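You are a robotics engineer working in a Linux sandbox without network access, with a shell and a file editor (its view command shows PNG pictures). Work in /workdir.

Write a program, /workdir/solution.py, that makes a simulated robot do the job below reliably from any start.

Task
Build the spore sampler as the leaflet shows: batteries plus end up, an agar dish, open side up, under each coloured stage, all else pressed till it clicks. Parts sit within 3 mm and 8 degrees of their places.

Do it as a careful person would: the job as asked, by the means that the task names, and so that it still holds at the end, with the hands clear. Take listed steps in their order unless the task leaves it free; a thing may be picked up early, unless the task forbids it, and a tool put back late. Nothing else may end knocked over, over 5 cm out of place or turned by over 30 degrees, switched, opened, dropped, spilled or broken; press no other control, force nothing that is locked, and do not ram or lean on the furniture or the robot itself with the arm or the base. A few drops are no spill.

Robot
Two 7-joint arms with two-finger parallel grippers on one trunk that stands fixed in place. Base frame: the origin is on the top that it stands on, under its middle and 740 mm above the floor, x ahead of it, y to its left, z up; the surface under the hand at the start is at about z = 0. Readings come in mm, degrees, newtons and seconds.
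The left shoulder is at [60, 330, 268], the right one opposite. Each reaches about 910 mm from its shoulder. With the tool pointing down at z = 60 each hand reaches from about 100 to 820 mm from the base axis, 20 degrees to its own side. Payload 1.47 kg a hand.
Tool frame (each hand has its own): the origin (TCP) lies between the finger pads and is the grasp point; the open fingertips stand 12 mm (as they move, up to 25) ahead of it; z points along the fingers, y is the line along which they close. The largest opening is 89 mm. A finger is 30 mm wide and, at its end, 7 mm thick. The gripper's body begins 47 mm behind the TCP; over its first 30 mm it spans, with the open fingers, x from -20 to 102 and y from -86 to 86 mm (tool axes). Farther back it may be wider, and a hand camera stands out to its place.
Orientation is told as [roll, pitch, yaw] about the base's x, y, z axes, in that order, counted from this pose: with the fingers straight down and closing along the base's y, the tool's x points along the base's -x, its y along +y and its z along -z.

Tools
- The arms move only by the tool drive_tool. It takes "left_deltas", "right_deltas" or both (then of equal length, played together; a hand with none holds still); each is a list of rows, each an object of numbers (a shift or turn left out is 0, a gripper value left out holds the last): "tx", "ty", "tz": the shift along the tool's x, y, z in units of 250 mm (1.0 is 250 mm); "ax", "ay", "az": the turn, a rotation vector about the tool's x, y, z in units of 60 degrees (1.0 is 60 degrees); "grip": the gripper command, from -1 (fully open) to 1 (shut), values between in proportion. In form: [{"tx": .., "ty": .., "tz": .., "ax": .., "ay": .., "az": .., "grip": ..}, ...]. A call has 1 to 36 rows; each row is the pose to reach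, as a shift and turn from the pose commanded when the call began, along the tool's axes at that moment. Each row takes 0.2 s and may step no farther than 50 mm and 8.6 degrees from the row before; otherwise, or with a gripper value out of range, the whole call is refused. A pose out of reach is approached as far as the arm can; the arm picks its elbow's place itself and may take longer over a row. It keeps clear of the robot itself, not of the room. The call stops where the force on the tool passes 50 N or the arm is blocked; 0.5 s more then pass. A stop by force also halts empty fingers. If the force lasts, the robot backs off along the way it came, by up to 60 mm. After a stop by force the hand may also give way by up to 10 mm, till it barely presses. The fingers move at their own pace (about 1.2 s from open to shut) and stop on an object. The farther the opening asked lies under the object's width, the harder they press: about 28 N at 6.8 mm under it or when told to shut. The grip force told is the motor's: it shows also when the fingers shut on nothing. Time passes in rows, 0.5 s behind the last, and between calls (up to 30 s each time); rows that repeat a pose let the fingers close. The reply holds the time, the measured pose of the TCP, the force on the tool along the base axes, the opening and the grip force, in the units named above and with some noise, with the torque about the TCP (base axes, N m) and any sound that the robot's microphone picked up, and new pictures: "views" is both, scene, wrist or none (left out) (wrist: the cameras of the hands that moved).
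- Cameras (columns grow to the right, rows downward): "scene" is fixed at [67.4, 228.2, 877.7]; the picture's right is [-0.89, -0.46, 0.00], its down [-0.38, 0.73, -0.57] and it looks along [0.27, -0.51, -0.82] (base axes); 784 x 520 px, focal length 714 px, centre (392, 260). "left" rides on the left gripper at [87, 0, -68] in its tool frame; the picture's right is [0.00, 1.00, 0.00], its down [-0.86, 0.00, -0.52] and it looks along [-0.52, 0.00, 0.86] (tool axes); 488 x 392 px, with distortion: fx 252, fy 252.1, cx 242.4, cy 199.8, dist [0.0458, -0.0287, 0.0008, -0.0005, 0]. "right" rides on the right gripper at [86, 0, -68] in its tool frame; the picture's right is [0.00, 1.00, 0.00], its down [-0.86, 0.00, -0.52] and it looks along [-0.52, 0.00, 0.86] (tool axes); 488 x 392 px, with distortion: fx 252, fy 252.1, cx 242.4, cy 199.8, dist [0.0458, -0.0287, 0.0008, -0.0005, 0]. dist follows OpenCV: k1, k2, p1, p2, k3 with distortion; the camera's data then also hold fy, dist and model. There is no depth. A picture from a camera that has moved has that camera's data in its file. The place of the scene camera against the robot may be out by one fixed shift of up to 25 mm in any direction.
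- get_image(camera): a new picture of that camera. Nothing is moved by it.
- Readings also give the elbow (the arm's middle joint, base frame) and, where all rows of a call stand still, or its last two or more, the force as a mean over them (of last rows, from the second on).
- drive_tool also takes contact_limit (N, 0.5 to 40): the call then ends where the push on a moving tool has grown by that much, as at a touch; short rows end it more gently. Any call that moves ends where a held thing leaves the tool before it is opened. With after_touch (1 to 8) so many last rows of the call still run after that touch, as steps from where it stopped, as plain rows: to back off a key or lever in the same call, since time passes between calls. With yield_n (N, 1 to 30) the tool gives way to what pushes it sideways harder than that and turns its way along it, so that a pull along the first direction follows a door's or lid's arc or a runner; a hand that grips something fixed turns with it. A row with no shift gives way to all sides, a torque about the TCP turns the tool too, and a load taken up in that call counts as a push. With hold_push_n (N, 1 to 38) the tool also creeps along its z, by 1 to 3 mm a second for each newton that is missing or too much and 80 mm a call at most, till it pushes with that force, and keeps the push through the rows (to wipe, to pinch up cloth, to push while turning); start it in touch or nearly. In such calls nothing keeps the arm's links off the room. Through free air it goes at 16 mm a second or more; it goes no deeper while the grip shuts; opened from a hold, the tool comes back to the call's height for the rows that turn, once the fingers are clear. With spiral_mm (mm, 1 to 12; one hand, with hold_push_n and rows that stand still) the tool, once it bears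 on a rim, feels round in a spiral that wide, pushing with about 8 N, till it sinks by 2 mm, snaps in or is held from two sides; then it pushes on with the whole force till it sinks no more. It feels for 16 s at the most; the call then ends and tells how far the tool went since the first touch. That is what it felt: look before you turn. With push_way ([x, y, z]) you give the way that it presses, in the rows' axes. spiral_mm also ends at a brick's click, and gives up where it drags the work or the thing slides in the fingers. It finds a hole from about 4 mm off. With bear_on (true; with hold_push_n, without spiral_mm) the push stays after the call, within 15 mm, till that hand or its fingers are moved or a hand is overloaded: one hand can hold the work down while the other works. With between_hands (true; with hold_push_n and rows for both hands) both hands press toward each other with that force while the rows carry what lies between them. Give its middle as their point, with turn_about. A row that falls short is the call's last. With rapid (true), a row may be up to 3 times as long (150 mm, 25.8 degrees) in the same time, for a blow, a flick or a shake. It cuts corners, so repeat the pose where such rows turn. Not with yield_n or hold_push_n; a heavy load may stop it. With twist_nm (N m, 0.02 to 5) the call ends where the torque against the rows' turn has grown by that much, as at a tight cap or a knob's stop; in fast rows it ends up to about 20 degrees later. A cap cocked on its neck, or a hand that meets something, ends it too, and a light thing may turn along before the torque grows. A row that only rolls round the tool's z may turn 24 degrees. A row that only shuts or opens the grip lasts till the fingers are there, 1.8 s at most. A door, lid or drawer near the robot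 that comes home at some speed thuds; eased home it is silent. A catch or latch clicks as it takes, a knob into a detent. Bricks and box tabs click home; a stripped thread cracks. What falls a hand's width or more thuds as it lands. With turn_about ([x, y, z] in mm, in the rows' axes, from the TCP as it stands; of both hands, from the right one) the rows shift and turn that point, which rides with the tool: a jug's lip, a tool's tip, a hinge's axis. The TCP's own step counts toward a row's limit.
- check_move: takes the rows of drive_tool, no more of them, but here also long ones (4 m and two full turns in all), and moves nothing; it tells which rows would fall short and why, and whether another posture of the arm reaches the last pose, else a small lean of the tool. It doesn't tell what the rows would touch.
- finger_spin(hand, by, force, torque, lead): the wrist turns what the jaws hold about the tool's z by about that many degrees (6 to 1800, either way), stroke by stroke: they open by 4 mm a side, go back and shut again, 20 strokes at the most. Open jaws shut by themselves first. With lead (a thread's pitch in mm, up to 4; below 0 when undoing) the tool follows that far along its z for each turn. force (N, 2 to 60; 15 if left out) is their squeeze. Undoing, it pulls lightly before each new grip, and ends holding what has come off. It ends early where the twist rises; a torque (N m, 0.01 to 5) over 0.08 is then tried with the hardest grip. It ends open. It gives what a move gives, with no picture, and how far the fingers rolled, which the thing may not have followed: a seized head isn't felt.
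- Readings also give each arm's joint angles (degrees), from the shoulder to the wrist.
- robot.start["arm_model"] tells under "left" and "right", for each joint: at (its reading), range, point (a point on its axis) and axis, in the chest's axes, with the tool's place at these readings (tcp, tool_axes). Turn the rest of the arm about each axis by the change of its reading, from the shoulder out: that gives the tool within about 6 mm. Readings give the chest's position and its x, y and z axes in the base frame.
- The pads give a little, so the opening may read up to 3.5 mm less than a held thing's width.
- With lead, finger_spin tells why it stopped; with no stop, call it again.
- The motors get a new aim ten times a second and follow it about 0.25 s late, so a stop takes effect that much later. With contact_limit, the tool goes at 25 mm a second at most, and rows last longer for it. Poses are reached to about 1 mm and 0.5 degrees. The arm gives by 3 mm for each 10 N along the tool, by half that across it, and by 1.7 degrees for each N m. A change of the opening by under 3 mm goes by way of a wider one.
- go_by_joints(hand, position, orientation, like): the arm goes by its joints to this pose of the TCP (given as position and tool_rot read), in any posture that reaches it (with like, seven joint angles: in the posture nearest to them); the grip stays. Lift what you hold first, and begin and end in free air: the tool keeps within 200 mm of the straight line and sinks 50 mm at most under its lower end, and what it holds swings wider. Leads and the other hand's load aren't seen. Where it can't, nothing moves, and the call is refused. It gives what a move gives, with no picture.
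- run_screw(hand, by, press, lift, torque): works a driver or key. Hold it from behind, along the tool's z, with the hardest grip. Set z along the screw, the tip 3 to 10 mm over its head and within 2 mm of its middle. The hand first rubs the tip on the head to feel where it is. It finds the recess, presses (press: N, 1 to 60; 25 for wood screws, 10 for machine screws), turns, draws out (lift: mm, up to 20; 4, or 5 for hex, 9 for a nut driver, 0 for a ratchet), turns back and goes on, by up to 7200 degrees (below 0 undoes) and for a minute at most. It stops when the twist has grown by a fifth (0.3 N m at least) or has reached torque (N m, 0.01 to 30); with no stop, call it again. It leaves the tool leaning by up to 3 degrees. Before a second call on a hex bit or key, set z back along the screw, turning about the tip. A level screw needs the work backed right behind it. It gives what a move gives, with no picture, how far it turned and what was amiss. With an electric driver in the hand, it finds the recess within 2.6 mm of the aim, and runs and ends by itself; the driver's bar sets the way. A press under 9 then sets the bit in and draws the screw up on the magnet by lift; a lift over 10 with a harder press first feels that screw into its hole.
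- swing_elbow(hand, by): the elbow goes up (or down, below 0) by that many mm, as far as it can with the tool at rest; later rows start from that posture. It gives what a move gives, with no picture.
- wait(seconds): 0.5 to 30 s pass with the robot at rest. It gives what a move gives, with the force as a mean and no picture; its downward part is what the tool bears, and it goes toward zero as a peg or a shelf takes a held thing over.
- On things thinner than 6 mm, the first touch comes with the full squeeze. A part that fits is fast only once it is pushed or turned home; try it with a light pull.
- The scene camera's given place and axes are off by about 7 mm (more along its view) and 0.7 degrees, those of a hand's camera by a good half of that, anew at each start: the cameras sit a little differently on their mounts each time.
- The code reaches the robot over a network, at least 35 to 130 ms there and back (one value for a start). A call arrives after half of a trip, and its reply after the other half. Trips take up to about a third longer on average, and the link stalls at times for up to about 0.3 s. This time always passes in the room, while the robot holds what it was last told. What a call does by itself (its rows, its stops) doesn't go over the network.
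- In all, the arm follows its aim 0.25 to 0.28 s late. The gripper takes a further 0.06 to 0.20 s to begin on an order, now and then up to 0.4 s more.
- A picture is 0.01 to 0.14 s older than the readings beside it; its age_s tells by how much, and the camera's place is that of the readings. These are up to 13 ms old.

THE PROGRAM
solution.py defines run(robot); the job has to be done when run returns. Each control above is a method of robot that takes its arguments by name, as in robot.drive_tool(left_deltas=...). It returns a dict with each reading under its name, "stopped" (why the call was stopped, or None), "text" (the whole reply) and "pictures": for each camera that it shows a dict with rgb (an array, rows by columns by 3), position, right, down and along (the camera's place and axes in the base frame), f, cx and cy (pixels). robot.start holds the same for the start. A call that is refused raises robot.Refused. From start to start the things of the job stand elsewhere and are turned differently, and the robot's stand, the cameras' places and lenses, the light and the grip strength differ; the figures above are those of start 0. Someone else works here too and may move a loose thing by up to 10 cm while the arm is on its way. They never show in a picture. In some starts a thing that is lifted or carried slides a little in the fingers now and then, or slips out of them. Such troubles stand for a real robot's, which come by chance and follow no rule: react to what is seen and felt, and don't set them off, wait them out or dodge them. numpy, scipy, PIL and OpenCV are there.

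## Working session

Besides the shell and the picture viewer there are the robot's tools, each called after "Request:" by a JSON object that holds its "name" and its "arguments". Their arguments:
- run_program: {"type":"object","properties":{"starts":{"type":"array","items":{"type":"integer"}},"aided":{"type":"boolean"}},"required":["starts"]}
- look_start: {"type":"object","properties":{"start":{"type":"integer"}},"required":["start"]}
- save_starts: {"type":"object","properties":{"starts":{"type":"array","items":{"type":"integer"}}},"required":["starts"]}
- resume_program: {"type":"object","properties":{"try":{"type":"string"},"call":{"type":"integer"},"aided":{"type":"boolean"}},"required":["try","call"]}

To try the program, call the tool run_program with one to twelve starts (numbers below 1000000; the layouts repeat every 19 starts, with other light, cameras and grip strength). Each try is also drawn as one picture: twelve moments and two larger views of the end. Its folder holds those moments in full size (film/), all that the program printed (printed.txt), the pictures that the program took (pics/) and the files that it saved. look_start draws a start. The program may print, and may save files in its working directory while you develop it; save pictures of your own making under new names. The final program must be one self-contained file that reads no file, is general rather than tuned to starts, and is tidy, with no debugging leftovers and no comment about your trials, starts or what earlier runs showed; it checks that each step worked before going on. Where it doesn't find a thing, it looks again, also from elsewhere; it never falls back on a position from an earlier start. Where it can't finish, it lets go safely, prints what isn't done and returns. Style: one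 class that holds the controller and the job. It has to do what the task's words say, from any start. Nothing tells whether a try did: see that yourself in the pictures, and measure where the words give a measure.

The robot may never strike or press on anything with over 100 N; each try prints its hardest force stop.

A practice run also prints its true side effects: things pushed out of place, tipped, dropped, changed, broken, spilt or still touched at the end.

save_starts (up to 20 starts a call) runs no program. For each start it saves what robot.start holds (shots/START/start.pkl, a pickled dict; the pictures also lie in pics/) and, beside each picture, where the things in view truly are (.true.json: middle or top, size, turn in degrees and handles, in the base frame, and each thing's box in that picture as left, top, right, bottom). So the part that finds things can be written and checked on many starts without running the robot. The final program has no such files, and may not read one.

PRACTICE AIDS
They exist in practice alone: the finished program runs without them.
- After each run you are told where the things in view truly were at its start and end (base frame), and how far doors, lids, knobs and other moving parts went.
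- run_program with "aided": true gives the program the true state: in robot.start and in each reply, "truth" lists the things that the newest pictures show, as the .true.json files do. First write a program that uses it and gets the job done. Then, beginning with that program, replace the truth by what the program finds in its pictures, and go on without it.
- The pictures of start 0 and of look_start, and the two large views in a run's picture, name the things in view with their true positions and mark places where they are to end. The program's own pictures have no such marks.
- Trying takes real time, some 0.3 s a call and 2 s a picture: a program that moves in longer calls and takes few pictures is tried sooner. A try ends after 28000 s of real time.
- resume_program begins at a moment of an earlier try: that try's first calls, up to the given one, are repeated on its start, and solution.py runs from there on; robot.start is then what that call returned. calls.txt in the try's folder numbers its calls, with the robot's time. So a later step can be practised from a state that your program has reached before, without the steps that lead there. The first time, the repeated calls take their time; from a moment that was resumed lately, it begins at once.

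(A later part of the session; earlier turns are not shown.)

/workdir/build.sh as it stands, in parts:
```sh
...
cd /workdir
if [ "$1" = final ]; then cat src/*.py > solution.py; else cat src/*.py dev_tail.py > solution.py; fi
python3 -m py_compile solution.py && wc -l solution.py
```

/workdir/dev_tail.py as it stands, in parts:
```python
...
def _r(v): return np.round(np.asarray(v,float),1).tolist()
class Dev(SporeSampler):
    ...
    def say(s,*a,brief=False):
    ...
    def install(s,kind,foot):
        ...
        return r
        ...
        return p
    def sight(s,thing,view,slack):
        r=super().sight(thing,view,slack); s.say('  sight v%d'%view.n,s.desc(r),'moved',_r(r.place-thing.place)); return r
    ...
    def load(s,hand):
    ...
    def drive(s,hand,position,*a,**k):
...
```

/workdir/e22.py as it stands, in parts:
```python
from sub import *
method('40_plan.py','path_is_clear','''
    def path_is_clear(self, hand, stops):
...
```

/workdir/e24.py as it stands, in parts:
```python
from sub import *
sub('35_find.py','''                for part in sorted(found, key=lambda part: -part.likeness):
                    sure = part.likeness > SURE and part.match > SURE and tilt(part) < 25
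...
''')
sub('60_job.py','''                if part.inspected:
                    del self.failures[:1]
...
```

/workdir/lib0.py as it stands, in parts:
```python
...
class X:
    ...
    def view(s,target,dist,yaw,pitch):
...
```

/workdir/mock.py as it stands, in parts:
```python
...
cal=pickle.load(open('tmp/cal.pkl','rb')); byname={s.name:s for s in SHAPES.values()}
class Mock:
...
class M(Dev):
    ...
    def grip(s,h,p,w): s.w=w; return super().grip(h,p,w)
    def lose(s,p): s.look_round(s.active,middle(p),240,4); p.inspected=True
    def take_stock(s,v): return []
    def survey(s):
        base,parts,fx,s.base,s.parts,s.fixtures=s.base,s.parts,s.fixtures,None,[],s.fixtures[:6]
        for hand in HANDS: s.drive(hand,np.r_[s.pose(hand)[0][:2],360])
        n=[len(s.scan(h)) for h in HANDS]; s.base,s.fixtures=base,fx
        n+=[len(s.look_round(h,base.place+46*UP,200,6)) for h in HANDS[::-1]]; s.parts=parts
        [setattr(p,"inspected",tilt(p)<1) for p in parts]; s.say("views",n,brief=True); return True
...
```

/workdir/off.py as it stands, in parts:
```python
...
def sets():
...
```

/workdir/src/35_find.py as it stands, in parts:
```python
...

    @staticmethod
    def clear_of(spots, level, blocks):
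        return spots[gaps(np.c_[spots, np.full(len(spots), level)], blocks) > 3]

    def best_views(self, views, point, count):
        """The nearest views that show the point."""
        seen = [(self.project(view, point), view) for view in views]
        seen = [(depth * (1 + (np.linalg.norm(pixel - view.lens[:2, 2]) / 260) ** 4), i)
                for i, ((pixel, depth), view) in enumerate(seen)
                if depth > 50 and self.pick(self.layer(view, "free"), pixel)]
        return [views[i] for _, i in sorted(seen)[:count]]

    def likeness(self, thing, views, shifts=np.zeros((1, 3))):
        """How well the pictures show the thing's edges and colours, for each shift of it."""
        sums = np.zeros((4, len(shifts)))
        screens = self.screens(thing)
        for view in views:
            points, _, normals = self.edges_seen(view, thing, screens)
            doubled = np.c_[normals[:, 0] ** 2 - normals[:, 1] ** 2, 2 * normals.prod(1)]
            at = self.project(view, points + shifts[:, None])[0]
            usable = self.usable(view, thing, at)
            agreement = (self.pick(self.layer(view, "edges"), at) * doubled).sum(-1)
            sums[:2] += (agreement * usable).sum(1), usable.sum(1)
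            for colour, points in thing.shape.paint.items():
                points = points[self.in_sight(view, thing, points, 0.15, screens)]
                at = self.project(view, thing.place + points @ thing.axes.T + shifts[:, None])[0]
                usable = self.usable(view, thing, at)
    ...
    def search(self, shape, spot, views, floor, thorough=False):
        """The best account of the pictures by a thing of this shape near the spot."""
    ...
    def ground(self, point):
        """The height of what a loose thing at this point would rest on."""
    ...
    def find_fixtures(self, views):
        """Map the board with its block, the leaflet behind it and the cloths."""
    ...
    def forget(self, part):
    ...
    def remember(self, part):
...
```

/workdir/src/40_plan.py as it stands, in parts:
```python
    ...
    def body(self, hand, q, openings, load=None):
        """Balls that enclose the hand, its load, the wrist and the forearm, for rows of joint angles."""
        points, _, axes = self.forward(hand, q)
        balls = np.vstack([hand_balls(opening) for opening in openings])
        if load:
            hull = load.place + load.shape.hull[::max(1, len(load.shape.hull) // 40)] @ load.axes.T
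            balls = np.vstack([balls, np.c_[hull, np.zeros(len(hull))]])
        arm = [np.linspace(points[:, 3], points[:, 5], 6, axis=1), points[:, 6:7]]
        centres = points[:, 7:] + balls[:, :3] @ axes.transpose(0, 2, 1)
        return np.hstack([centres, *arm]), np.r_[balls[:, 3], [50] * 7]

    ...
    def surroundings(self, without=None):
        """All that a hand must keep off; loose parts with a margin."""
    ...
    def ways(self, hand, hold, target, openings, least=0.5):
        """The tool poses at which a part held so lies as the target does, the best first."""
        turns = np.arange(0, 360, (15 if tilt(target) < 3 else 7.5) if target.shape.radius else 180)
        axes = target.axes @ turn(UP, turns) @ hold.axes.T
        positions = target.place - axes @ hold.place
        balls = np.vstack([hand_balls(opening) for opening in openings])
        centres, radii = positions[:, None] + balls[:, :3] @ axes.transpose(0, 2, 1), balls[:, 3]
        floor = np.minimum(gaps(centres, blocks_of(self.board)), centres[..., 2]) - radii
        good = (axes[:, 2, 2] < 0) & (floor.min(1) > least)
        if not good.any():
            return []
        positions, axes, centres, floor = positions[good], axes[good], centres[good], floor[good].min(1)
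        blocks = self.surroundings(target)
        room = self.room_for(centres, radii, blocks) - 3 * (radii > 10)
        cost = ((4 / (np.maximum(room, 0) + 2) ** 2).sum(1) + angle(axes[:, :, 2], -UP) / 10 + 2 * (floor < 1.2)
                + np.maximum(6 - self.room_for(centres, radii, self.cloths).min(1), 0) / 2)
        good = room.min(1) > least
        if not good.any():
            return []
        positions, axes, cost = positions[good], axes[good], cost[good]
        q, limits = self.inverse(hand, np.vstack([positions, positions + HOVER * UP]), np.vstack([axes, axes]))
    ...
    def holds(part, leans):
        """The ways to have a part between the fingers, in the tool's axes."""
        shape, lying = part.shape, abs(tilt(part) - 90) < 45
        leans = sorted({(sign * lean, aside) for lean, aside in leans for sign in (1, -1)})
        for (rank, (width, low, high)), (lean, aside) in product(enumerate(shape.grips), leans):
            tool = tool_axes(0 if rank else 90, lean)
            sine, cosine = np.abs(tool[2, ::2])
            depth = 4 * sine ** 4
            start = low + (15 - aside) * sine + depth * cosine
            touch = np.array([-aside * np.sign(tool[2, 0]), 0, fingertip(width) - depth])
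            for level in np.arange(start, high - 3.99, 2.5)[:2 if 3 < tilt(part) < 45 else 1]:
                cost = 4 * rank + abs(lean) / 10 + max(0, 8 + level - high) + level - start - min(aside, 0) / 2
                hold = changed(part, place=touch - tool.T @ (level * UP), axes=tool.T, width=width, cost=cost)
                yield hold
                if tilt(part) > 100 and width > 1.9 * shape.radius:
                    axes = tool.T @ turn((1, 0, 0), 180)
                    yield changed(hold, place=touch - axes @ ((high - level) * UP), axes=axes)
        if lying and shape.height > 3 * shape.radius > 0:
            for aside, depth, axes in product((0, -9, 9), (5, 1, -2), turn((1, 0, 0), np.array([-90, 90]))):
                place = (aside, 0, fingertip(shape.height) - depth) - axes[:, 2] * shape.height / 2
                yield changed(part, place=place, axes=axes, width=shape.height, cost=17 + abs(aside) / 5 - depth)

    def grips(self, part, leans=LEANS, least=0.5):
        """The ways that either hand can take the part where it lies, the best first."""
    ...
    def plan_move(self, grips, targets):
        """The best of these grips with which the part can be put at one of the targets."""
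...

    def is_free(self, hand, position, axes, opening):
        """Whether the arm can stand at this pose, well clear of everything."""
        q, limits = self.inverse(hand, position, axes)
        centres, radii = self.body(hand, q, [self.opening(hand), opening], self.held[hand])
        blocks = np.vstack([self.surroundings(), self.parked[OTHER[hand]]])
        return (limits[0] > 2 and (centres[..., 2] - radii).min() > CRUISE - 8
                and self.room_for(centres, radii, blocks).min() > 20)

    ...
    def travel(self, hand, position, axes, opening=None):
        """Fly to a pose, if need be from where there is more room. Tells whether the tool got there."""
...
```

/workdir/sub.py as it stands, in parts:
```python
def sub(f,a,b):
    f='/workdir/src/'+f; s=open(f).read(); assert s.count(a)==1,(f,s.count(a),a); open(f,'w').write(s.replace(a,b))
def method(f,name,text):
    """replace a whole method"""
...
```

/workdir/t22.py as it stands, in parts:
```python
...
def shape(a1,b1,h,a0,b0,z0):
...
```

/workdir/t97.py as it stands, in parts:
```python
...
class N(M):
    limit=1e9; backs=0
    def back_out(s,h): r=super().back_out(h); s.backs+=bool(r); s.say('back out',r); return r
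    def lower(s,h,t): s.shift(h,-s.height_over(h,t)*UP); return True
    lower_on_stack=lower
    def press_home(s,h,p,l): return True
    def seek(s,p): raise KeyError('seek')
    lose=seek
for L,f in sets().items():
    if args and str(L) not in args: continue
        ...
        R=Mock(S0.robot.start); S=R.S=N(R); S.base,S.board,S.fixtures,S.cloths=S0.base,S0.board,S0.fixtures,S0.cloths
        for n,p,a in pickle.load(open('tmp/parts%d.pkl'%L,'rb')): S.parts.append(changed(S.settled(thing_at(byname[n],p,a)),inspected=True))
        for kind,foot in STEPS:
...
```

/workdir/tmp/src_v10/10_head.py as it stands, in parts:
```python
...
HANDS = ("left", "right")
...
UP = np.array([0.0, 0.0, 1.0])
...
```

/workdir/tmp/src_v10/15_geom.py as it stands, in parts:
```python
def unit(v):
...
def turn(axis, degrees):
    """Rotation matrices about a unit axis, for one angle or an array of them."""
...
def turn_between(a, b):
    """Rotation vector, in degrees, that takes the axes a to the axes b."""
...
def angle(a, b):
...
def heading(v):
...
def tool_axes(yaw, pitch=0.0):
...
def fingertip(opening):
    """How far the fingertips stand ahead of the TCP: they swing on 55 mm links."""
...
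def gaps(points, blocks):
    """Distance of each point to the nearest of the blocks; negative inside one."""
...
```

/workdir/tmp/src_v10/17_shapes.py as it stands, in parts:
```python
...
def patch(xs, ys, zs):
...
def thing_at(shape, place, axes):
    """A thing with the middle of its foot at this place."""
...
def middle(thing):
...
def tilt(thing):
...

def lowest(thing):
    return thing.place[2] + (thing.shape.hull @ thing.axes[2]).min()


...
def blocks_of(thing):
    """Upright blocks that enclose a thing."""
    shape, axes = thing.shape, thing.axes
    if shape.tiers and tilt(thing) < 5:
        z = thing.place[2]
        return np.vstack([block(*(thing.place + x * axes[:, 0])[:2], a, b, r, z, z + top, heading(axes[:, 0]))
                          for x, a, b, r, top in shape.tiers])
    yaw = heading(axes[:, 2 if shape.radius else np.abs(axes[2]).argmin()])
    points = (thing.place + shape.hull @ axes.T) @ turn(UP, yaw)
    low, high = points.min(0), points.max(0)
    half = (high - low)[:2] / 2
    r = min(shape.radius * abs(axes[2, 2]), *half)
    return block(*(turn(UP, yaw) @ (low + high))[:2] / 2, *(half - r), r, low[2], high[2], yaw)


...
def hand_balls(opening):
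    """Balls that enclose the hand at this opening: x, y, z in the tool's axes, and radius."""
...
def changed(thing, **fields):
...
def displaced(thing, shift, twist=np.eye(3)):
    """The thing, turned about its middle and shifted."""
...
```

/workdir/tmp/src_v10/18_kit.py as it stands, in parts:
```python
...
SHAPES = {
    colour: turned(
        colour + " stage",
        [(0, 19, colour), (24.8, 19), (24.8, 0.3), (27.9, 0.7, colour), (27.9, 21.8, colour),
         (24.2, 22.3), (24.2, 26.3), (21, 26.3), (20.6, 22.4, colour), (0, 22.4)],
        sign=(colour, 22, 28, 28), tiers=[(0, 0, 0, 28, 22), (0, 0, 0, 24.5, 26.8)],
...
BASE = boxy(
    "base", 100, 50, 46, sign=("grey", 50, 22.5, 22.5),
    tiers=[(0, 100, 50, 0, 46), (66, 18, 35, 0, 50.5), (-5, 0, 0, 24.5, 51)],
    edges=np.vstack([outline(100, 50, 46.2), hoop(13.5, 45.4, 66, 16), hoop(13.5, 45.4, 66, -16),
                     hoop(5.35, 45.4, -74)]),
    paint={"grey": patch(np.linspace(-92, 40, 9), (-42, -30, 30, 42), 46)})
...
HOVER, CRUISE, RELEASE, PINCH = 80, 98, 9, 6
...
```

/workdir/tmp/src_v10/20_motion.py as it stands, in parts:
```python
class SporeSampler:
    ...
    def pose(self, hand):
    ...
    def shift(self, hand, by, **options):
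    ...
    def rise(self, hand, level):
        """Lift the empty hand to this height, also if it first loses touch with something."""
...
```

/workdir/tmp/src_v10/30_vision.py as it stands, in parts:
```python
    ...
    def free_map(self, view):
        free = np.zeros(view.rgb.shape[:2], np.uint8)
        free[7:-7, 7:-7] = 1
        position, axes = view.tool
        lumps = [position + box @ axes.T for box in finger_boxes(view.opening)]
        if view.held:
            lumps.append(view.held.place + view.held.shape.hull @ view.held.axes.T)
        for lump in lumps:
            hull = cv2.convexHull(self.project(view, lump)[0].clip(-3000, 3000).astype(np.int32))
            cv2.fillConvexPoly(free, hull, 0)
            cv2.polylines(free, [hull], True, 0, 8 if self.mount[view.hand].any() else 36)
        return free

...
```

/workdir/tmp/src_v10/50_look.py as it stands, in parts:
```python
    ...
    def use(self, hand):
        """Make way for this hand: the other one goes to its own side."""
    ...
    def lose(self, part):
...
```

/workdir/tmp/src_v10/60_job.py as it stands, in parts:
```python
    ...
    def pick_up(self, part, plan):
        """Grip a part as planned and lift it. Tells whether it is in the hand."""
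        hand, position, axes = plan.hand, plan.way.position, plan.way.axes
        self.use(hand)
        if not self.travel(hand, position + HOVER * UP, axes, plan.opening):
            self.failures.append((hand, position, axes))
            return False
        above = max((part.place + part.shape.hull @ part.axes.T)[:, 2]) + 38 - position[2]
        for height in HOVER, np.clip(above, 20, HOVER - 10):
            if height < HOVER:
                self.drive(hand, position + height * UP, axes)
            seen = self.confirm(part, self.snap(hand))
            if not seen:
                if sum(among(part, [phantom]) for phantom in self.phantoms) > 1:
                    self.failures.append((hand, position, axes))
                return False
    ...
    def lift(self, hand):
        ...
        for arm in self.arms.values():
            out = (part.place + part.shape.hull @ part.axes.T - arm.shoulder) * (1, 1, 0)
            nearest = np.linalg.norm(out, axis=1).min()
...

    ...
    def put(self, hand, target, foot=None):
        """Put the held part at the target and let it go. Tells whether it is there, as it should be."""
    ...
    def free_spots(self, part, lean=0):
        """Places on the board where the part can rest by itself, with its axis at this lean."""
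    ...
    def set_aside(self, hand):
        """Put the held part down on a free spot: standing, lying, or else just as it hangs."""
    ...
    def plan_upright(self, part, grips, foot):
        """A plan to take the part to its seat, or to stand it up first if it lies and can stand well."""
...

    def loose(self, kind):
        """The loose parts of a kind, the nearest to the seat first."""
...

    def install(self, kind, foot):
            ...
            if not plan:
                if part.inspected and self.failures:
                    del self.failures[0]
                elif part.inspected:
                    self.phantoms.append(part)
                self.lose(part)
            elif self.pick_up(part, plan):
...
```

```bash
cd /workdir && cat > tmp/ed.py <<'E'
import sys; sys.path.insert(0,'/workdir')
from sub import *
sub('40_plan.py','''        positions = target.place - axes @ hold.place
        balls =''','''        return self.feasible(hand, target.place - axes @ hold.place, axes, target, openings, least)

    def feasible(self, hand, positions, axes, part, openings, least=0.5):
        """Those of these tool poses at which the hand is clear of all but the part, the best first."""
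        balls =''')
sub('40_plan.py','blocks = self.surroundings(target)','blocks = self.surroundings(part)')
sub('40_plan.py','''    def is_free(self''','''    def shoves(self, part, by):
        """The ways that either hand can slide the part by this much with its fingertips."""
        hull, ahead = part.place + part.shape.hull @ part.axes.T, unit(by)
        axes = np.array([tool_axes(heading(by) + yaw, pitch)
                         for yaw in range(0, 360, 30) for pitch in range(-75, 76, 15)])
        tips = patch((-15, 15), (-10, 10), fingertip(PINCH) - np.array([0, 8])) @ axes.transpose(0, 2, 1)
        positions = middle(part) - tips.mean(1)
        positions += np.outer((hull @ ahead).min() - 5 - ((positions[:, None] + tips) @ ahead).max(1), ahead)
        balls, shoves = hand_balls(PINCH), []
        for hand, level in product(HANDS, (3, 11)):
            positions[:, 2] = lowest(part) + level - tips[..., 2].min(1)
            centres = positions[:, None] + balls[:, :3] @ axes.transpose(0, 2, 1)
            behind = (part.shape.distance((centres - part.place) @ part.axes) - balls[:, 3]).min(1) > 2
            for way in self.feasible(hand, positions[behind], axes[behind], part, [PINCH]):
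                stops = way.position + np.outer((0.35, 0.7, 1.1), by)
                if len(self.feasible(hand, stops, np.array([way.axes] * 3), part, [PINCH])) == 3:
                    askew = abs((angle(way.axes[:, 1], by) + 45) % 90 - 45)
                    shoves.append(changed(way, hand=hand, by=by + 5 * ahead, cost=way.cost + level / 4 + askew / 8))
        return shoves

    def is_free(self''')
sub('60_job.py','''    def loose(self, kind):''','''    def plan_shove(self, part, foot):
        """A way to slide the part to where it can be gripped."""
        hull = part.place + part.shape.hull @ part.axes.T + 3 * UP
        blocks = np.vstack([self.surroundings(part), self.cloths, blocks_of(self.board)])
        for distance in 35, 60, 90:
            shoves = []
            for by in distance * turn(UP, np.arange(0, 360, 15))[:, :, 0]:
                room = gaps(hull + np.linspace(0, by, 10)[:, None], blocks).min(1)
                moved = displaced(part, by)
                if room.min() > min(room[0], 2) - 1.5 and self.ground(middle(moved)) == self.ground(middle(part)):
                    ways = self.shoves(part, by)
                    shoves += ways if ways and self.plan_upright(moved, self.grips(moved), foot) else []
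            if shoves:
                return min(shoves, key=lambda shove: shove.cost)
        return None

    def shove(self, part, foot):
        """Slide a part that can't be gripped into the open. Tells whether there was a way to try."""
        way = part.clarity > part.shape.least_clarity and self.plan_shove(part, foot)
        if way:
            hand = way.hand
            self.failures.append((hand, way.position, way.axes))
            self.use(hand)
            if self.travel(hand, way.position + HOVER * UP, way.axes, PINCH):
                if not self.drive(hand, way.position, pace=5, contact_limit=4):
                    self.shift(hand, way.by, pace=4, contact_limit=4)
                    self.shift(hand, -6 * unit(way.by))
                self.rise(hand, way.position[2] + HOVER)
        return bool(way)

    def loose(self, kind):''')
sub('60_job.py','''                if part.inspected and self.failures:
                    del self.failures[0]
                elif part.inspected:
                    self.phantoms.append(part)
''','''                if part.inspected and not self.shove(part, foot):
                    if self.failures:
                        del self.failures[0]
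                    else:
                        self.phantoms.append(part)
''')
E
python3 tmp/ed.py && sed -n '/def distance/,/^$/p' src/17_shapes.py
```

```text
    def distance(p):
        rows = (4 * p[..., 2] + 32.5).astype(int).clip(0, 399)
        return field[rows, np.minimum(4 * np.hypot(p[..., 0], p[..., 1]) + 0.5, 159).astype(int)]
```

```bash
cd /workdir && python3 - <<'E'
from sub import *
sub('40_plan.py','behind = (part.shape.distance((centres - part.place) @ part.axes) - balls[:, 3]).min(1) > 2','behind = (gaps(centres, blocks_of(part)) - balls[:, 3]).min(1) > 2')
s=open('t97.py').read()
s=s.replace("    lose=seek\n","""    def lose(s,p):
        if not s.way: raise KeyError('lose')
        s.remember(displaced(p,s.way.by-5*unit(s.way.by))); s.way=None
    way=None
    def plan_shove(s,p,f):
        t=time.time(); w=s.way=super().plan_shove(p,f); print('   shove',p.shape.name,p.place,w and (w.hand,w.by.round(),'lean %.0f cost %.1f'%(angle(w.axes[:,2],-UP),w.cost)),'%.1fs'%(time.time()-t),flush=True); return w
""").replace("a)),inspected=True)","a)),inspected=True,clarity=1)")
open('t97.py','w').write(s)
s=open('dev_tail.py').read()
s=s.replace("    def sight(s,thing","""    def plan_shove(s,p,f):
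        t=time.process_time(); w=super().plan_shove(p,f); s.say('plan shove',p.shape.name,_r(p.place),w and (w.hand,_r(w.by),'lean %.0f cost %.1f'%(angle(w.axes[:,2],-UP),w.cost)),'cpu %.1f'%(time.process_time()-t),brief=True); return w
    def back_out(s,h): r=super().back_out(h); r and s.say('back out',h,_r(s.pose(h)[0]),brief=True); return r
    def sight(s,thing""",1)
open('dev_tail.py','w').write(s)
E
export OMP_NUM_THREADS=1 OPENBLAS_NUM_THREADS=1; (timeout 560 python3 t97.py 0 2 3 4 5 6 7 > tmp/a.txt 2>&1 & timeout 560 python3 t97.py 8 10 11 13 14 16 17 18 > tmp/b.txt 2>&1; wait); cut -c1-200 tmp/a.txt tmp/b.txt | sed 's/array//; s/  */ /g' | tail -60
```

```text
 shove battery cover [ 147.9 -359.9 0. ] ('right', ([-20., -35., 0.]), 'lean 30 cost 12.6') 0.6s
 shove battery cover [ 155.7 -354.5 0. ] ('right', ([-10., -39., 0.]), 'lean 30 cost 7.4') 1.8s
 shove agar dish [ 142.8 -338.3 0. ] None 1.3s
2 0 dish [ 142.8 -338.3 0. ] col 83 no plan
 shove agar dish [ 42.6 -248.5 0. ] None 1.8s
2 1 dish [ 42.6 -248.5 0. ] col 83 ['167 227s back out False', '167 227s travel False right [392.4, -74.6, 209.7] -> [39.8, -237.9, 110.7] cpu 0.4']
 shove battery cover [ 162.5 -198.6 0. ] ('left', ([-39., -10., 0.]), 'lean 0 cost 3.0') 6.0s
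 shove blue stage [537.9 268.5 0. ] ('left', ([ 39., -10., 0.]), 'lean 0 cost 3.3') 1.7s
 shove agar dish [ 132.2 -281. 0. ] None 1.6s
5 1 dish [ 132.2 -281. 0. ] col 87 no plan
 shove battery cover [148.6 -4. 0. ] ('right', ([ 28., -28., 0.]), 'lean 15 cost 2.9') 4.1s
 shove agar dish [ 188.1 -302.8 0. ] ('left', ([-28., 28., 0.]), 'lean 30 cost 6.8') 3.6s
 shove purple stage [186.5 353.8 0. ] ('right', ([-35., 20., 0.]), 'lean 30 cost 6.1') 3.6s
7 1 dish [ 54.5 -80. 0. ] col 250 ['102 157s back out right [24.5, -110.0, 141.0]', '102 157s back out True', '102 157s back out False']
 shove purple stage [165.8 349. 0. ] ('left', ([-10., -39., 0.]), 'lean 45 cost 8.7') 3.1s
[336, 4, 2]
 shove agar dish [ 143.8 -311.7 0. ] None 1.0s
8 0 dish [ 143.8 -311.7 0. ] col 86 no plan
 shove agar dish [ 148. -303.9 0. ] None 1.7s
8 0 dish [ 148. -303.9 0. ] col 92 no plan
 shove agar dish [ 134.1 -374.2 0. ] None 1.2s
10 0 dish [ 134.1 -374.2 0. ] col 86 no plan
 shove dust cap [ 151.4 -315.4 0. ] None 2.1s
10 0 cap [ 151.4 -315.4 0. ] col 93 no plan
 shove agar dish [ 149.5 -330.4 0. ] None 1.7s
11 0 dish [ 149.5 -330.4 0. ] col 90 no plan
 shove agar dish [ 151.4 -319.3 0. ] None 2.3s
11 2 dish [ 151.4 -319.3 0. ] col 92 no plan
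 shove agar dish [ 111.4 -265. 0. ] None 1.6s
13 0 dish [ 111.4 -265. 0. ] col 83 no plan
 shove battery cover [ 174.4 -308.5 0. ] ('left', ([-46., 46., 0.]), 'lean 30 cost 7.0') 4.7s
 shove blue stage [531.1 176.2 0. ] ('right', ([ 39., -10., 0.]), 'lean 0 cost 3.0') 2.6s
 shove red stage [168.3 294.4 0. ] ('right', ([ 0., 40., 0.]), 'lean 30 cost 6.2') 3.9s
 shove battery cover [ 141.7 -392.3 0. ] ('right', ([-35., -20., 0.]), 'lean 30 cost 9.6') 1.0s
 shove green stage [540.5 167.7 0. ] ('right', ([40., 0., 0.]), 'lean 0 cost 2.9') 3.8s
[384, 7, 1]
```

```bash
cd /workdir; grep -l check_move *.py; cat > t98.py <<'E'
import sys
sys.argv=sys.argv[:1]+['none']
exec(open('mock.py').read())
def world(L):
    S0,V,T=load(sets()[L]); t=[t for t in T if 'base' in t['name']][0]; S0.mount=cal[L]
    S0.base=thing_at(BASE,np.r_[t['centre'][:2],t['foot_top_z'][0]],turn(UP,t['yaw'])); S0.find_fixtures(V)
    R=Mock(S0.robot.start); S=R.S=M(R); S.base,S.board,S.fixtures,S.cloths=S0.base,S0.board,S0.fixtures,S0.cloths; return S
if __name__=='__main__':
  for L,kind,p in (2,'dish',(142.8,-338.3,0)),(5,'dish',(132.2,-281,0)),(8,'dish',(148,-304,0)),(10,'dish',(134,-374,0)),(13,'dish',(111,-265,0)):
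    S=world(L); part=thing_at(SHAPES[kind],p,np.eye(3)); S.parts=[part]
    hull = part.place + part.shape.hull @ part.axes.T + 3 * UP
    blocks = np.vstack([S.surroundings(part), S.cloths, blocks_of(S.board)]); print(L,p,S.board.place)
    for d in 35,90:
        o=[]
        for a in range(0,360,15):
            by=d*turn(UP,a)[:,0]; room = gaps(hull + np.linspace(0, by, 10)[:, None], blocks).min(1)
            if room.min() > min(room[0], 2) - 1.5:
                m=displaced(part,by); o.append('%d:%d%s'%(a,len(S.shoves(part,by)),'P' if S.plan_upright(m,S.grips(m),(-5,0,46)) else '-'))
        print('  ',d,*o)
E
python3 t98.py
```

```text
exp2_tail.py
x9.py
2 (142.8, -338.3, 0) [357.6 -79.9  -0. ]
   35 45:0P 60:0P 75:0P 90:0- 255:0- 270:0P 285:0P 300:0P 315:0P
   90 75:0P 90:0P 255:0P 270:0P 285:0P
5 (132.2, -281, 0) [357.7 -30.3  -0. ]
   35 0:0P 15:0P 30:0P 45:0P 60:0P 75:0P 90:0P 105:0P 120:0P 135:0P 300:0P 315:0P 330:0P 345:0P
   90 75:0P 90:0P 105:0P 120:0P 135:0P
8 (148, -304, 0) [ 357.5 -279.9   -0. ]
   35 60:0P 75:0P 90:0P 105:0P 120:0P 270:0- 285:0P 300:0P
   90 90:0P 105:0P 120:0P 270:0P
10 (134, -374, 0) [ 356.8 -179.8   -0. ]
   35 30:0P 45:0P 60:0P 225:0- 240:0P 255:0P 270:0P 285:0P 300:0P 315:0P 330:0P
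   90 225:0P 240:0P 255:0P 270:0P 285:0P
13 (111, -265, 0) [357.8 -80.4  -0. ]
   35 0:0P 15:0P 30:0P 45:0P 60:0P 75:0P 90:0P 105:0P 120:0P 135:0P 150:0- 315:0- 330:0P 345:0P
   90 60:0P 75:0P 90:0P 105:0P 120:0P 135:0P 150:0P
```

```bash
cd /workdir && cat x9.py | head -40; ./sv.sh 038_start105 | grep -B3 -m1 "None"
```

```text
class Exp(Dev):
    def build(s):
        h='right'; part=changed(thing_at(SHAPES['dish'],np.array([107.0,-389.5,0]),np.eye(3)),inspected=True); s.parts.append(part)
        out=unit((part.place-s.arms[h].shoulder)*(1,1,0))
        for lean in ((45,11),(45,4),(37,11)):
            best=None
            for hold in s.holds(part,[lean]):
                axes=part.axes@turn(UP,np.arange(0,360,2.5))@hold.axes.T; pos=part.place-axes@hold.place
                i=np.argmin(axes[:,:,2]@out)
                if axes[i][2,0]<0 and not best: best=pos[i],axes[i]
            if not best: print(lean,'none'); continue
            p,A=best
            print(lean,p,s.travel(h,p+50*out+80*UP,A,46)); print(s.drive(h,p+50*out),s.pose(h)[0]-p-50*out)
            rows=[dict(zip(('tx','ty','tz'),((-d*out)@A/250).tolist())) for d in range(20,54,3)]
            print(s.robot.check_move(right_deltas=rows)['text'][:600])
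            s.rise(h,120)
389 plan yellow [378 104 9] tilt 0 right 3 lean 0/0 w 56 seat True cpu 0.3
423 plan dish [107 -459 0] tilt 0 right 17 lean 30/30 w 39 seat True cpu 0.5
437 found [97 99] dish [107 -389 0] tilt 0 l0.65 m0.80 cpu 0
437 plan dish [107 -389 0] tilt 0 None cpu 0.7
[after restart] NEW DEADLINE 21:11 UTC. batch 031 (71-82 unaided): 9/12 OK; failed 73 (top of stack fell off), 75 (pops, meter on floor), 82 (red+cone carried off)
```

```bash
cd /workdir && cat > x11.py <<'E'
import re
class Exp(Dev):
    def build(s):
        h='right'; c=s.arms[h].shoulder*(1,1,0); first=True
        for b in (-50,0,40):
            out=turn(UP,b)[:,0]; tan=np.cross(UP,out); res=[]
            s.travel(h,c+out*260+150*UP,tool_axes(b+180,0),PINCH)
            for yaw,lean in (180,20),(180,30),(180,45),(180,60),(90,30),(90,45),(135,45):
                A=turn(tan,lean)@tool_axes(b+yaw); p0,A0=s.aim[h]
                tips=patch((-15,15),(-10,10),fingertip(PINCH))@A.T
                for z in (11,):
                    rows=[]; R=list(range(130,59,-2))
                    for r in R:
                        p=c+out*(r-(tips@out).min())+UP*(z-tips[:,2].min())
                        rows.append(dict(zip(("tx","ty","tz","ax","ay","az"),np.r_[(p-p0)@A0/250,turn_between(A0,A)@A0/60].tolist())))
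                    t=s.robot.check_move(right_deltas=rows)['text']
                    if first: print(t[:300]); first=False
                    m=re.search(r'[Rr]ows? (\d+)',t); res.append('%d/%d:%s'%(yaw,lean,m and R[int(m[1])-1]))
            print(b,*res)
E
python3 mkres.py 038_start105 99 x11.py
```

```text
call 437
```

Request:
{"name": "resume_program", "arguments": {"try": "038_start105", "call": 437, "aided": true}}

```text
start 105: the program ran to its end; ended at 629 s after 27 calls; force stops 0; side effects: none; picture: runs/046_start105/film.png
truly, at the start (base frame, mm): sampler base middle [393.0, -180.0, 35.0], turned -90.0 degrees; agar dish middle [344.0, -550.0, 8.0], turned -88.0 degrees; agar dish middle [459.0, -366.0, 17.0], turned -94.0 degrees; agar dish middle [225.0, -376.0, 17.0], turned -141.0 degrees; agar dish middle [492.0, -272.0, 17.0], turned 163.0 degrees; sampler battery middle [281.0, -315.0, 34.0], turned -178.0 degrees; sampler battery middle [394.0, -460.0, 34.0], turned 18.0 degrees; purple jet stage middle [397.0, -12.0, 23.0], turned -126.0 degrees; blue jet stage middle [468.0, 105.0, 23.0], turned -90.0 degrees; green jet stage middle [260.0, -114.0, 23.0], turned 112.0 degrees; yellow jet stage middle [378.0, 105.0, 23.0], turned -90.0 degrees; red jet stage middle [158.0, -160.0, 14.0], turned -67.0 degrees; inlet cone middle [175.0, 45.0, 26.0], turned -131.0 degrees; dust cap middle [191.0, -230.0, 17.0], turned 69.0 degrees; flow meter middle [155.0, -27.0, 38.0], turned -58.0 degrees; battery cover middle [373.0, -374.0, 20.0], turned 65.0 degrees
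truly, at the end (base frame, mm): sampler base middle [393.0, -180.0, 35.0], turned -90.0 degrees; agar dish middle [394.0, -175.0, 85.0], turned -63.0 degrees; agar dish middle [394.0, -174.0, 63.0], turned 178.0 degrees; agar dish middle [106.0, -459.0, 8.0], turned -35.0 degrees; purple jet stage middle [393.0, -175.0, 69.0], turned -141.0 degrees; blue jet stage middle [393.0, -175.0, 91.0], turned -122.0 degrees; green jet stage middle [393.0, -175.0, 113.0], turned 127.0 degrees; yellow jet stage middle [393.0, -175.0, 135.0], turned -120.0 degrees; red jet stage middle [158.0, -160.0, 14.0], turned -67.0 degrees; inlet cone middle [174.0, 45.0, 26.0], turned -131.0 degrees; dust cap middle [191.0, -230.0, 17.0], turned 69.0 degrees; flow meter middle [155.0, -27.0, 38.0], turned -58.0 degrees; battery cover middle [393.0, -246.0, 66.0], turned 90.0 degrees; spore sampler parts board middle [358.0, -180.0, 13.0], turned -90.0 degrees; spore sampler leaflet middle [629.0, -180.0, 133.0], turned -90.0 degrees; yellow t-shirt middle [356.0, 245.0, 29.0]
right hand would fall short: row 31, 32, 33, 34, 35, 36 (row 31: the arm would meet the robot's body; short by 4.0 mm and 0.0 degrees; no clear posture reaches the last pose from here)
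-50 180/20:70 180/30:70 180/45:74 180/60:76 90/30:76 90/45:74 135/45:74
0 180/20:76 180/30:76 180/45:80 180/60:80 90/30:82 90/45:80 135/45:80
40 180/20:72 180/30:72 180/45:76 180/60:76 90/30:78 90/45:76 135/45:74
```

```bash
cd /workdir && python3 - <<'E'
from sub import *
method('40_plan.py','shoves','''    def shoves(self, part, by):
        """For each hand that has one, the best way to slide the part by this much with the fingertips."""
        ahead, balls = unit(by), hand_balls(PINCH)
        yaws, pitches, asides, levels = np.array([*product(range(0, 360, 45), range(-60, 61, 15),
                                                           (0, -13, 13), (3, 11))]).T
        axes = tool_axes(heading(by) + yaws, pitches)
        tips = patch((-15, 15), (-10, 10), fingertip(PINCH) - np.array([0, 8])) @ axes.transpose(0, 2, 1)
        positions = middle(part) - tips.mean(1) + np.outer(asides, np.cross(UP, ahead))
        rear = ((part.place + part.shape.hull @ part.axes.T) @ ahead).min()
        positions += np.outer(rear - 5 - ((positions[:, None] + tips) @ ahead).max(1), ahead)
        positions[:, 2] = lowest(part) + levels - tips[..., 2].min(1)
        centres = positions[:, None] + balls[:, :3] @ axes.transpose(0, 2, 1)
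        behind = (gaps(centres, blocks_of(part)) - balls[:, 3]).min(1) > 2
        flat = yaws % 180 == 90
        shoves = []
        for hand, (rank, kind) in product(HANDS, enumerate([flat & (asides == 0), flat | (asides == 0)])):
            for way in self.feasible(hand, positions[behind & kind], axes[behind & kind], part, [PINCH]):
                stops = way.position + np.outer((0.25, 0.5, 0.75, 1), by + 5 * ahead)
                if len(self.feasible(hand, stops, np.array([way.axes] * 4), part, [PINCH])) == 4:
                    shoves.append(changed(way, hand=hand, by=by + 5 * ahead, cost=way.cost + 5 * rank))
                    break
        return shoves
''')
E
time python3 t98.py
```

```text
2 (142.8, -338.3, 0) [357.6 -79.9  -0. ]
   35 45:0P 60:0P 75:0P 90:0- 255:0- 270:0P 285:0P 300:0P 315:0P
   90 75:0P 90:0P 255:0P 270:0P 285:0P
5 (132.2, -281, 0) [357.7 -30.3  -0. ]
   35 0:0P 15:0P 30:0P 45:0P 60:0P 75:0P 90:0P 105:1P 120:2P 135:2P 300:2P 315:2P 330:2P 345:0P
   90 75:0P 90:0P 105:1P 120:2P 135:2P
8 (148, -304, 0) [ 357.5 -279.9   -0. ]
   35 60:0P 75:0P 90:1P 105:1P 120:1P 270:1- 285:1P 300:2P
   90 90:1P 105:1P 120:1P 270:1P
10 (134, -374, 0) [ 356.8 -179.8   -0. ]
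   35 30:0P 45:1P 60:1P 225:1- 240:1P 255:0P 270:0P 285:0P 300:0P 315:0P 330:0P
   90 225:1P 240:1P 255:0P 270:0P 285:0P
13 (111, -265, 0) [357.8 -80.4  -0. ]
   35 0:0P 15:0P 30:0P 45:0P 60:0P 75:0P 90:0P 105:0P 120:0P 135:2P 150:2- 315:2- 330:2P 345:2P
   90 60:0P 75:0P 90:0P 105:0P 120:0P 135:2P 150:2P
real	0m28.524s
user	0m28.718s
sys	0m0.410s
```

```bash
cd /workdir && cat > x12.py <<'E'
class Exp(Dev):
    def build(s):
        s.seat=s.base.place+s.base.axes@(-5,0,134)
        for p in s.loose('dish'): s.forget(p)
        s.seek(np.array([107,-440,0.])); part=s.loose('dish')[0]
        for goal in (112,-386),(116,-386),(120,-386),(125,-386):
            ways=s.shoves(part,np.r_[goal,0]-part.place)
            if ways: break
        w=min(ways,key=lambda w:w.cost); s.plan_shove=lambda *a: w; s.shove(part,None); del s.plan_shove; s.lose(part)
        print(s.install('dish',(-5,0,134))); print('\n'.join(l[:150] for l in s.brief[-14:]))
E
python3 mkres.py 038_start105 99 x12.py
```

```text
call 437
```

Request:
{"name": "resume_program", "arguments": {"try": "038_start105", "call": 437, "aided": true}}

```text
start 105: the program ran to its end; ended at 687 s after 50 calls; force stops 0; side effects: none; picture: runs/047_start105/film.png
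truly, at the start (base frame, mm): sampler base middle [393.0, -180.0, 35.0], turned -90.0 degrees; agar dish middle [344.0, -550.0, 8.0], turned -88.0 degrees; agar dish middle [459.0, -366.0, 17.0], turned -94.0 degrees; agar dish middle [225.0, -376.0, 17.0], turned -141.0 degrees; agar dish middle [492.0, -272.0, 17.0], turned 163.0 degrees; sampler battery middle [281.0, -315.0, 34.0], turned -178.0 degrees; sampler battery middle [394.0, -460.0, 34.0], turned 18.0 degrees; purple jet stage middle [397.0, -12.0, 23.0], turned -126.0 degrees; blue jet stage middle [468.0, 105.0, 23.0], turned -90.0 degrees; green jet stage middle [260.0, -114.0, 23.0], turned 112.0 degrees; yellow jet stage middle [378.0, 105.0, 23.0], turned -90.0 degrees; red jet stage middle [158.0, -160.0, 14.0], turned -67.0 degrees; inlet cone middle [175.0, 45.0, 26.0], turned -131.0 degrees; dust cap middle [191.0, -230.0, 17.0], turned 69.0 degrees; flow meter middle [155.0, -27.0, 38.0], turned -58.0 degrees; battery cover middle [373.0, -374.0, 20.0], turned 65.0 degrees
truly, at the end (base frame, mm): sampler base middle [393.0, -180.0, 35.0], turned -90.0 degrees; agar dish middle [394.0, -176.0, 151.0], turned 65.0 degrees; purple jet stage middle [393.0, -175.0, 69.0], turned -141.0 degrees; blue jet stage middle [393.0, -175.0, 91.0], turned -122.0 degrees; green jet stage middle [393.0, -175.0, 113.0], turned 127.0 degrees; yellow jet stage middle [393.0, -175.0, 135.0], turned -120.0 degrees; red jet stage middle [158.0, -160.0, 14.0], turned -67.0 degrees; inlet cone middle [174.0, 45.0, 26.0], turned -131.0 degrees; dust cap middle [191.0, -230.0, 17.0], turned 69.0 degrees; flow meter middle [155.0, -27.0, 38.0], turned -58.0 degrees; battery cover middle [393.0, -246.0, 66.0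], turned 90.0 degrees; spore sampler parts board middle [358.0, -180.0, 13.0], turned -90.0 degrees; spore sampler leaflet middle [629.0, -180.0, 133.0], turned -90.0 degrees
True
0 0s seek [107.0, -440.0, 0.0] {'dish': 1}
6 626s   found [0, 2] agar dish [107.5, -459.2, 0.0] tilt 0.0 like 0.73 match 0.87 ERR[1.5, -0.2, -0.5] tilt0 cpu 0
12 641s seek [107.5, -459.2, 7.5] {'dish': 1}
19 653s   found [3, 5] agar dish [93.5, -428.4, 0.0] tilt 0.0 like 0.81 match 0.95 ERR[0.5, 0.6, -0.5] tilt0 cpu 0
35 671s GO refused right [397.1, -174.5, 257.8] it found no way there; nothing moved
36 671s GO refused right [423.3, -162.4, 257.8] it found no way there; nothing moved
```

```bash
cd /workdir && python3 - <<'E'
from sub import *
method('40_plan.py','shoves','''    @staticmethod
    def shoving_poses(part, ahead):
        """Tool poses with the fingertips just behind a part, or with their corner hooked in a dish's rim."""
        centre, tip, balls = middle(part), fingertip(PINCH), hand_balls(PINCH)
        rear = ((hull_of(part) - centre) @ ahead).min()
        blocks = blocks_of(part)
        for yaw, pitch in product(range(0, 360, 90), range(-60, 61, 15)):
            axes = tool_axes(heading(ahead) + yaw, pitch)
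            for x, rise in product((0, -9, 9) if pitch else [0], (0, 5)):
                front = (patch((-15 - x, 15 - x), (-10, 10), (3, -5)) @ axes.T @ ahead).max()
                position = centre + (rear - 5 - front) * ahead + rise * UP - axes @ (x, 0, tip - 3)
                if (gaps(position + balls[:, :3] @ axes.T, blocks) - balls[:, 3]).min() > 2:
                    yield position, axes
            if part.shape is SHAPES["dish"] and tilt(part) < 5 and abs(pitch) >= 30:
                yield centre + 3 * ahead + 3.5 * UP - axes @ (-15 * np.sign(axes[2, 0]), 0, tip), axes

    def shoves(self, part, by):
        """For each hand that has one, the best way to slide the part by this much."""
        poses = [np.array(column) for column in zip(*self.shoving_poses(part, unit(by)))]
        stops = np.outer((0.25, 0.5, 0.75, 1), by + 5 * unit(by))
        for hand in HANDS if poses else ():
            for way in self.feasible(hand, *poses, part, [PINCH]):
                if len(self.feasible(hand, way.position + stops, np.array([way.axes] * 4), part, [PINCH])) == 4:
                    yield changed(way, hand=hand, by=stops[-1])
                    break
''')
sub('60_job.py','ways = self.shoves(part, by)','ways = list(self.shoves(part, by))')
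sub('17_shapes.py','''def lowest(thing):
    return thing.place[2] + (thing.shape.hull @ thing.axes[2]).min()
''','''def hull_of(thing):
    return thing.place + thing.shape.hull @ thing.axes.T


def lowest(thing):
    return hull_of(thing)[:, 2].min()
''')
sub('17_shapes.py','(thing.place + shape.hull @ axes.T) @ turn','hull_of(thing) @ turn')
sub('30_vision.py','view.held.place + view.held.shape.hull @ view.held.axes.T','hull_of(view.held)')
sub('35_find.py','part.place + part.shape.hull @ part.axes.T','hull_of(part)')
sub('40_plan.py','load.place + load.shape.hull[::max(1, len(load.shape.hull) // 40)] @ load.axes.T','hull_of(load)[::max(1, len(load.shape.hull) // 40)]')
sub('60_job.py','max((part.place + part.shape.hull @ part.axes.T)[:, 2])','hull_of(part)[:, 2].max()')
sub('60_job.py','(part.place + part.shape.hull @ part.axes.T - arm.shoulder)','(hull_of(part) - arm.shoulder)')
sub('60_job.py','hull = part.place + part.shape.hull @ part.axes.T + 3 * UP','hull = hull_of(part) + 3 * UP')
E
sed -i 's/len(S.shoves(part,by))/len(list(S.shoves(part,by)))/; s/(13,.dish.,(111,-265,0)):/(13,"dish",(111,-265,0)),(10,"dish",(107,-389,0)),(10,"cap",(151,-315,0)):/' t98.py; time python3 t98.py; grep -n "hull @" src/*
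```

```text
2 (142.8, -338.3, 0) [357.6 -79.9  -0. ]
   35 45:0P 60:0P 75:0P 90:0- 255:0- 270:0P 285:0P 300:0P 315:0P
   90 75:0P 90:0P 255:0P 270:0P 285:0P
5 (132.2, -281, 0) [357.7 -30.3  -0. ]
   35 0:0P 15:0P 30:0P 45:0P 60:0P 75:0P 90:0P 105:0P 120:0P 135:0P 300:0P 315:0P 330:0P 345:0P
   90 75:0P 90:0P 105:0P 120:0P 135:0P
8 (148, -304, 0) [ 357.5 -279.9   -0. ]
   35 60:0P 75:0P 90:0P 105:0P 120:0P 270:0- 285:0P 300:0P
   90 90:0P 105:0P 120:0P 270:0P
10 (134, -374, 0) [ 356.8 -179.8   -0. ]
   35 30:0P 45:0P 60:0P 225:0- 240:0P 255:0P 270:0P 285:0P 300:0P 315:0P 330:0P
   90 225:0P 240:0P 255:0P 270:0P 285:0P
13 (111, -265, 0) [357.8 -80.4  -0. ]
   35 0:0P 15:0P 30:0P 45:0P 60:0P 75:0P 90:0P 105:0P 120:0P 135:0P 150:0- 315:0- 330:0P 345:0P
   90 60:0P 75:0P 90:0P 105:0P 120:0P 135:0P 150:0P
10 (107, -389, 0) [ 356.8 -179.8   -0. ]
   35 0:0P 15:0P 30:0- 45:0- 210:0- 225:0- 240:0P 255:0P 270:0P 285:0P 300:0P 315:0P 330:0P 345:0P
   90 0:0- 15:0- 30:0- 45:0P 210:0P 225:0P 240:0P 255:0P 270:0P 285:0P 300:0P 315:0P 330:0- 345:0-
10 (151, -315, 0) [ 356.8 -179.8   -0. ]
   35 60:0P 75:0P 90:0P 105:0P 120:0- 135:0- 255:0- 270:0P 285:0P 300:0P
   90 90:0P 105:0P 120:0P 255:0P 270:0P
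src/17_shapes.py:80:    return thing.place + thing.shape.hull @ thing.axes.T
src/35_find.py:108:                guess = thing_at(shape, np.r_[place, floor - (shape.hull @ axes[2]).min()], axes)
src/60_job.py:269:        offsets = [axes[:, 2] * (-1, -1, 0) * part.shape.height / 2 - UP * (part.shape.hull @ axes[2]).min()
real	0m40.816s
user	0m40.987s
sys	0m0.605s
```

```bash
cd /workdir && python3 - <<'E'
from sub import *
sub('40_plan.py','''            if part.shape is SHAPES["dish"] and tilt(part) < 5 and abs(pitch) >= 30:
                yield centre + 3 * ahead + 3.5 * UP - axes @ (-15 * np.sign(axes[2, 0]), 0, tip), axes
''','')
sub('40_plan.py','''just behind a part, or with their corner hooked in a dish's rim."""''','''just behind a part, in line with its middle."""''')
sub('40_plan.py','start = low + (15 - aside) * sine','start = low + min(15 - aside, 30) * sine')
E
cat > x12.py <<'E'
class Exp(Dev):
    def build(s):
        s.seat=s.base.place+s.base.axes@(-5,0,134)
        for p in s.loose('dish'): s.forget(p)
        s.seek(np.array([107,-440,0.]))
        for kind,lean in ('dish',(15,-19)),('dish',(12,-22)),('dish',(12,-25)),('cap',(15,-19)),('cap',(12,-22)),('red',(15,-22)):
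            part=s.loose(kind)[0]; plan=s.plan_move(s.grips(part,[lean],-1),s.free_spots(part))
            if not plan: print(kind,lean,'no plan'); continue
            n=len(s.lines); a=s.pick_up(part,plan); b=a and s.put(plan.hand,plan.target)
            print(kind,lean,a,b,[l.split(' ',2)[2][-75:] for l in s.lines[n:] if 'grip ' in l or 'held' in l or 'thud' in l][:3])
            s.set_aside(plan.hand)
E
python3 mkres.py 038_start105 99 x12.py
```

```text
call 437
```

Request:
{"name": "resume_program", "arguments": {"try": "038_start105", "call": 437, "aided": true}}

```text
start 105: the program ran to its end; ended at 776 s after 97 calls; force stops 0; side effects: none; picture: runs/048_start105/film.png
truly, at the start (base frame, mm): sampler base middle [393.0, -180.0, 35.0], turned -90.0 degrees; agar dish middle [344.0, -550.0, 8.0], turned -88.0 degrees; agar dish middle [459.0, -366.0, 17.0], turned -94.0 degrees; agar dish middle [225.0, -376.0, 17.0], turned -141.0 degrees; agar dish middle [492.0, -272.0, 17.0], turned 163.0 degrees; sampler battery middle [281.0, -315.0, 34.0], turned -178.0 degrees; sampler battery middle [394.0, -460.0, 34.0], turned 18.0 degrees; purple jet stage middle [397.0, -12.0, 23.0], turned -126.0 degrees; blue jet stage middle [468.0, 105.0, 23.0], turned -90.0 degrees; green jet stage middle [260.0, -114.0, 23.0], turned 112.0 degrees; yellow jet stage middle [378.0, 105.0, 23.0], turned -90.0 degrees; red jet stage middle [158.0, -160.0, 14.0], turned -67.0 degrees; inlet cone middle [175.0, 45.0, 26.0], turned -131.0 degrees; dust cap middle [191.0, -230.0, 17.0], turned 69.0 degrees; flow meter middle [155.0, -27.0, 38.0], turned -58.0 degrees; battery cover middle [373.0, -374.0, 20.0], turned 65.0 degrees
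truly, at the end (base frame, mm): sampler base middle [393.0, -180.0, 35.0], turned -90.0 degrees; agar dish middle [106.0, -459.0, 8.0], turned -35.0 degrees; purple jet stage middle [393.0, -175.0, 69.0], turned -141.0 degrees; blue jet stage middle [393.0, -175.0, 91.0], turned -122.0 degrees; green jet stage middle [393.0, -175.0, 113.0], turned 127.0 degrees; yellow jet stage middle [393.0, -175.0, 135.0], turned -120.0 degrees; red jet stage middle [160.0, -167.0, 14.0], turned -71.0 degrees; inlet cone middle [175.0, 45.0, 26.0], turned -131.0 degrees; dust cap middle [165.0, -258.0, 8.0], turned -152.0 degrees; flow meter middle [155.0, -27.0, 38.0], turned -58.0 degrees; battery cover middle [393.0, -246.0, 66.0], turned 90.0 degrees; spore sampler parts board middle [358.0, -180.0, 13.0], turned -90.0 degrees
dish (15, -19) no plan
dish (12, -22) no plan
dish (12, -25) no plan
cap (15, -19) False False [' held thing left the tool; the commanded pose is now the measured one w 0.2', '  grip False w 0.2 at [215.7, -222.8, 38.6]']
cap (12, -22) False False ['  grip False w 0.2 at [156.5, -221.8, 29.8]']
red (15, -22) False False ['  grip False w 47.3 at [143.4, -136.2, 27.7]']
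```

```bash
cd /workdir && python3 - <<'E'
from sub import *
sub('40_plan.py','start = low + min(15 - aside, 30) * sine','start = low + (15 - aside) * sine')
sub('40_plan.py','range(-60, 61, 15)','range(-50, 51, 10)')
sub('40_plan.py','(0, -9, 9) if pitch else [0], (0, 5)','(0, -10, 10) if pitch else [0], (0, 5)')
sub('40_plan.py','(-10, 10), (3, -5))','(-10, 10), (2, -6))')
sub('40_plan.py','(x, 0, tip - 3)','(x, 0, tip - 2)')
E
sed -i 's/for d in 35,90:/for d in 35,:/' t98.py; time python3 t98.py | grep -v '^[0-9]' | sed 's/ [0-9]*:0[P-]//g'
cat > x13.py <<'E'
class Exp(Dev):
    def build(s):
        kind,foot=JOB
        s.seat=s.base.place+s.base.axes@foot; s.limit=s.t+1400
        s.seek(np.array(AT))
        print(s.install(kind,foot)); print('\n'.join(l[:130] for l in s.brief[-14:] if 'seek' not in l))
E
cat > tmp/t.py <<'E'
JOB='battery',(66,-16,12); AT=[410,46,20.]
E
cat x13.py >> tmp/t.py; python3 mkres.py 042_start52 52 tmp/t.py
```

```text
   35
   35
   35
   35
   35
   35
   35
call 154
real	0m25.478s
user	0m25.816s
sys	0m0.415s
```

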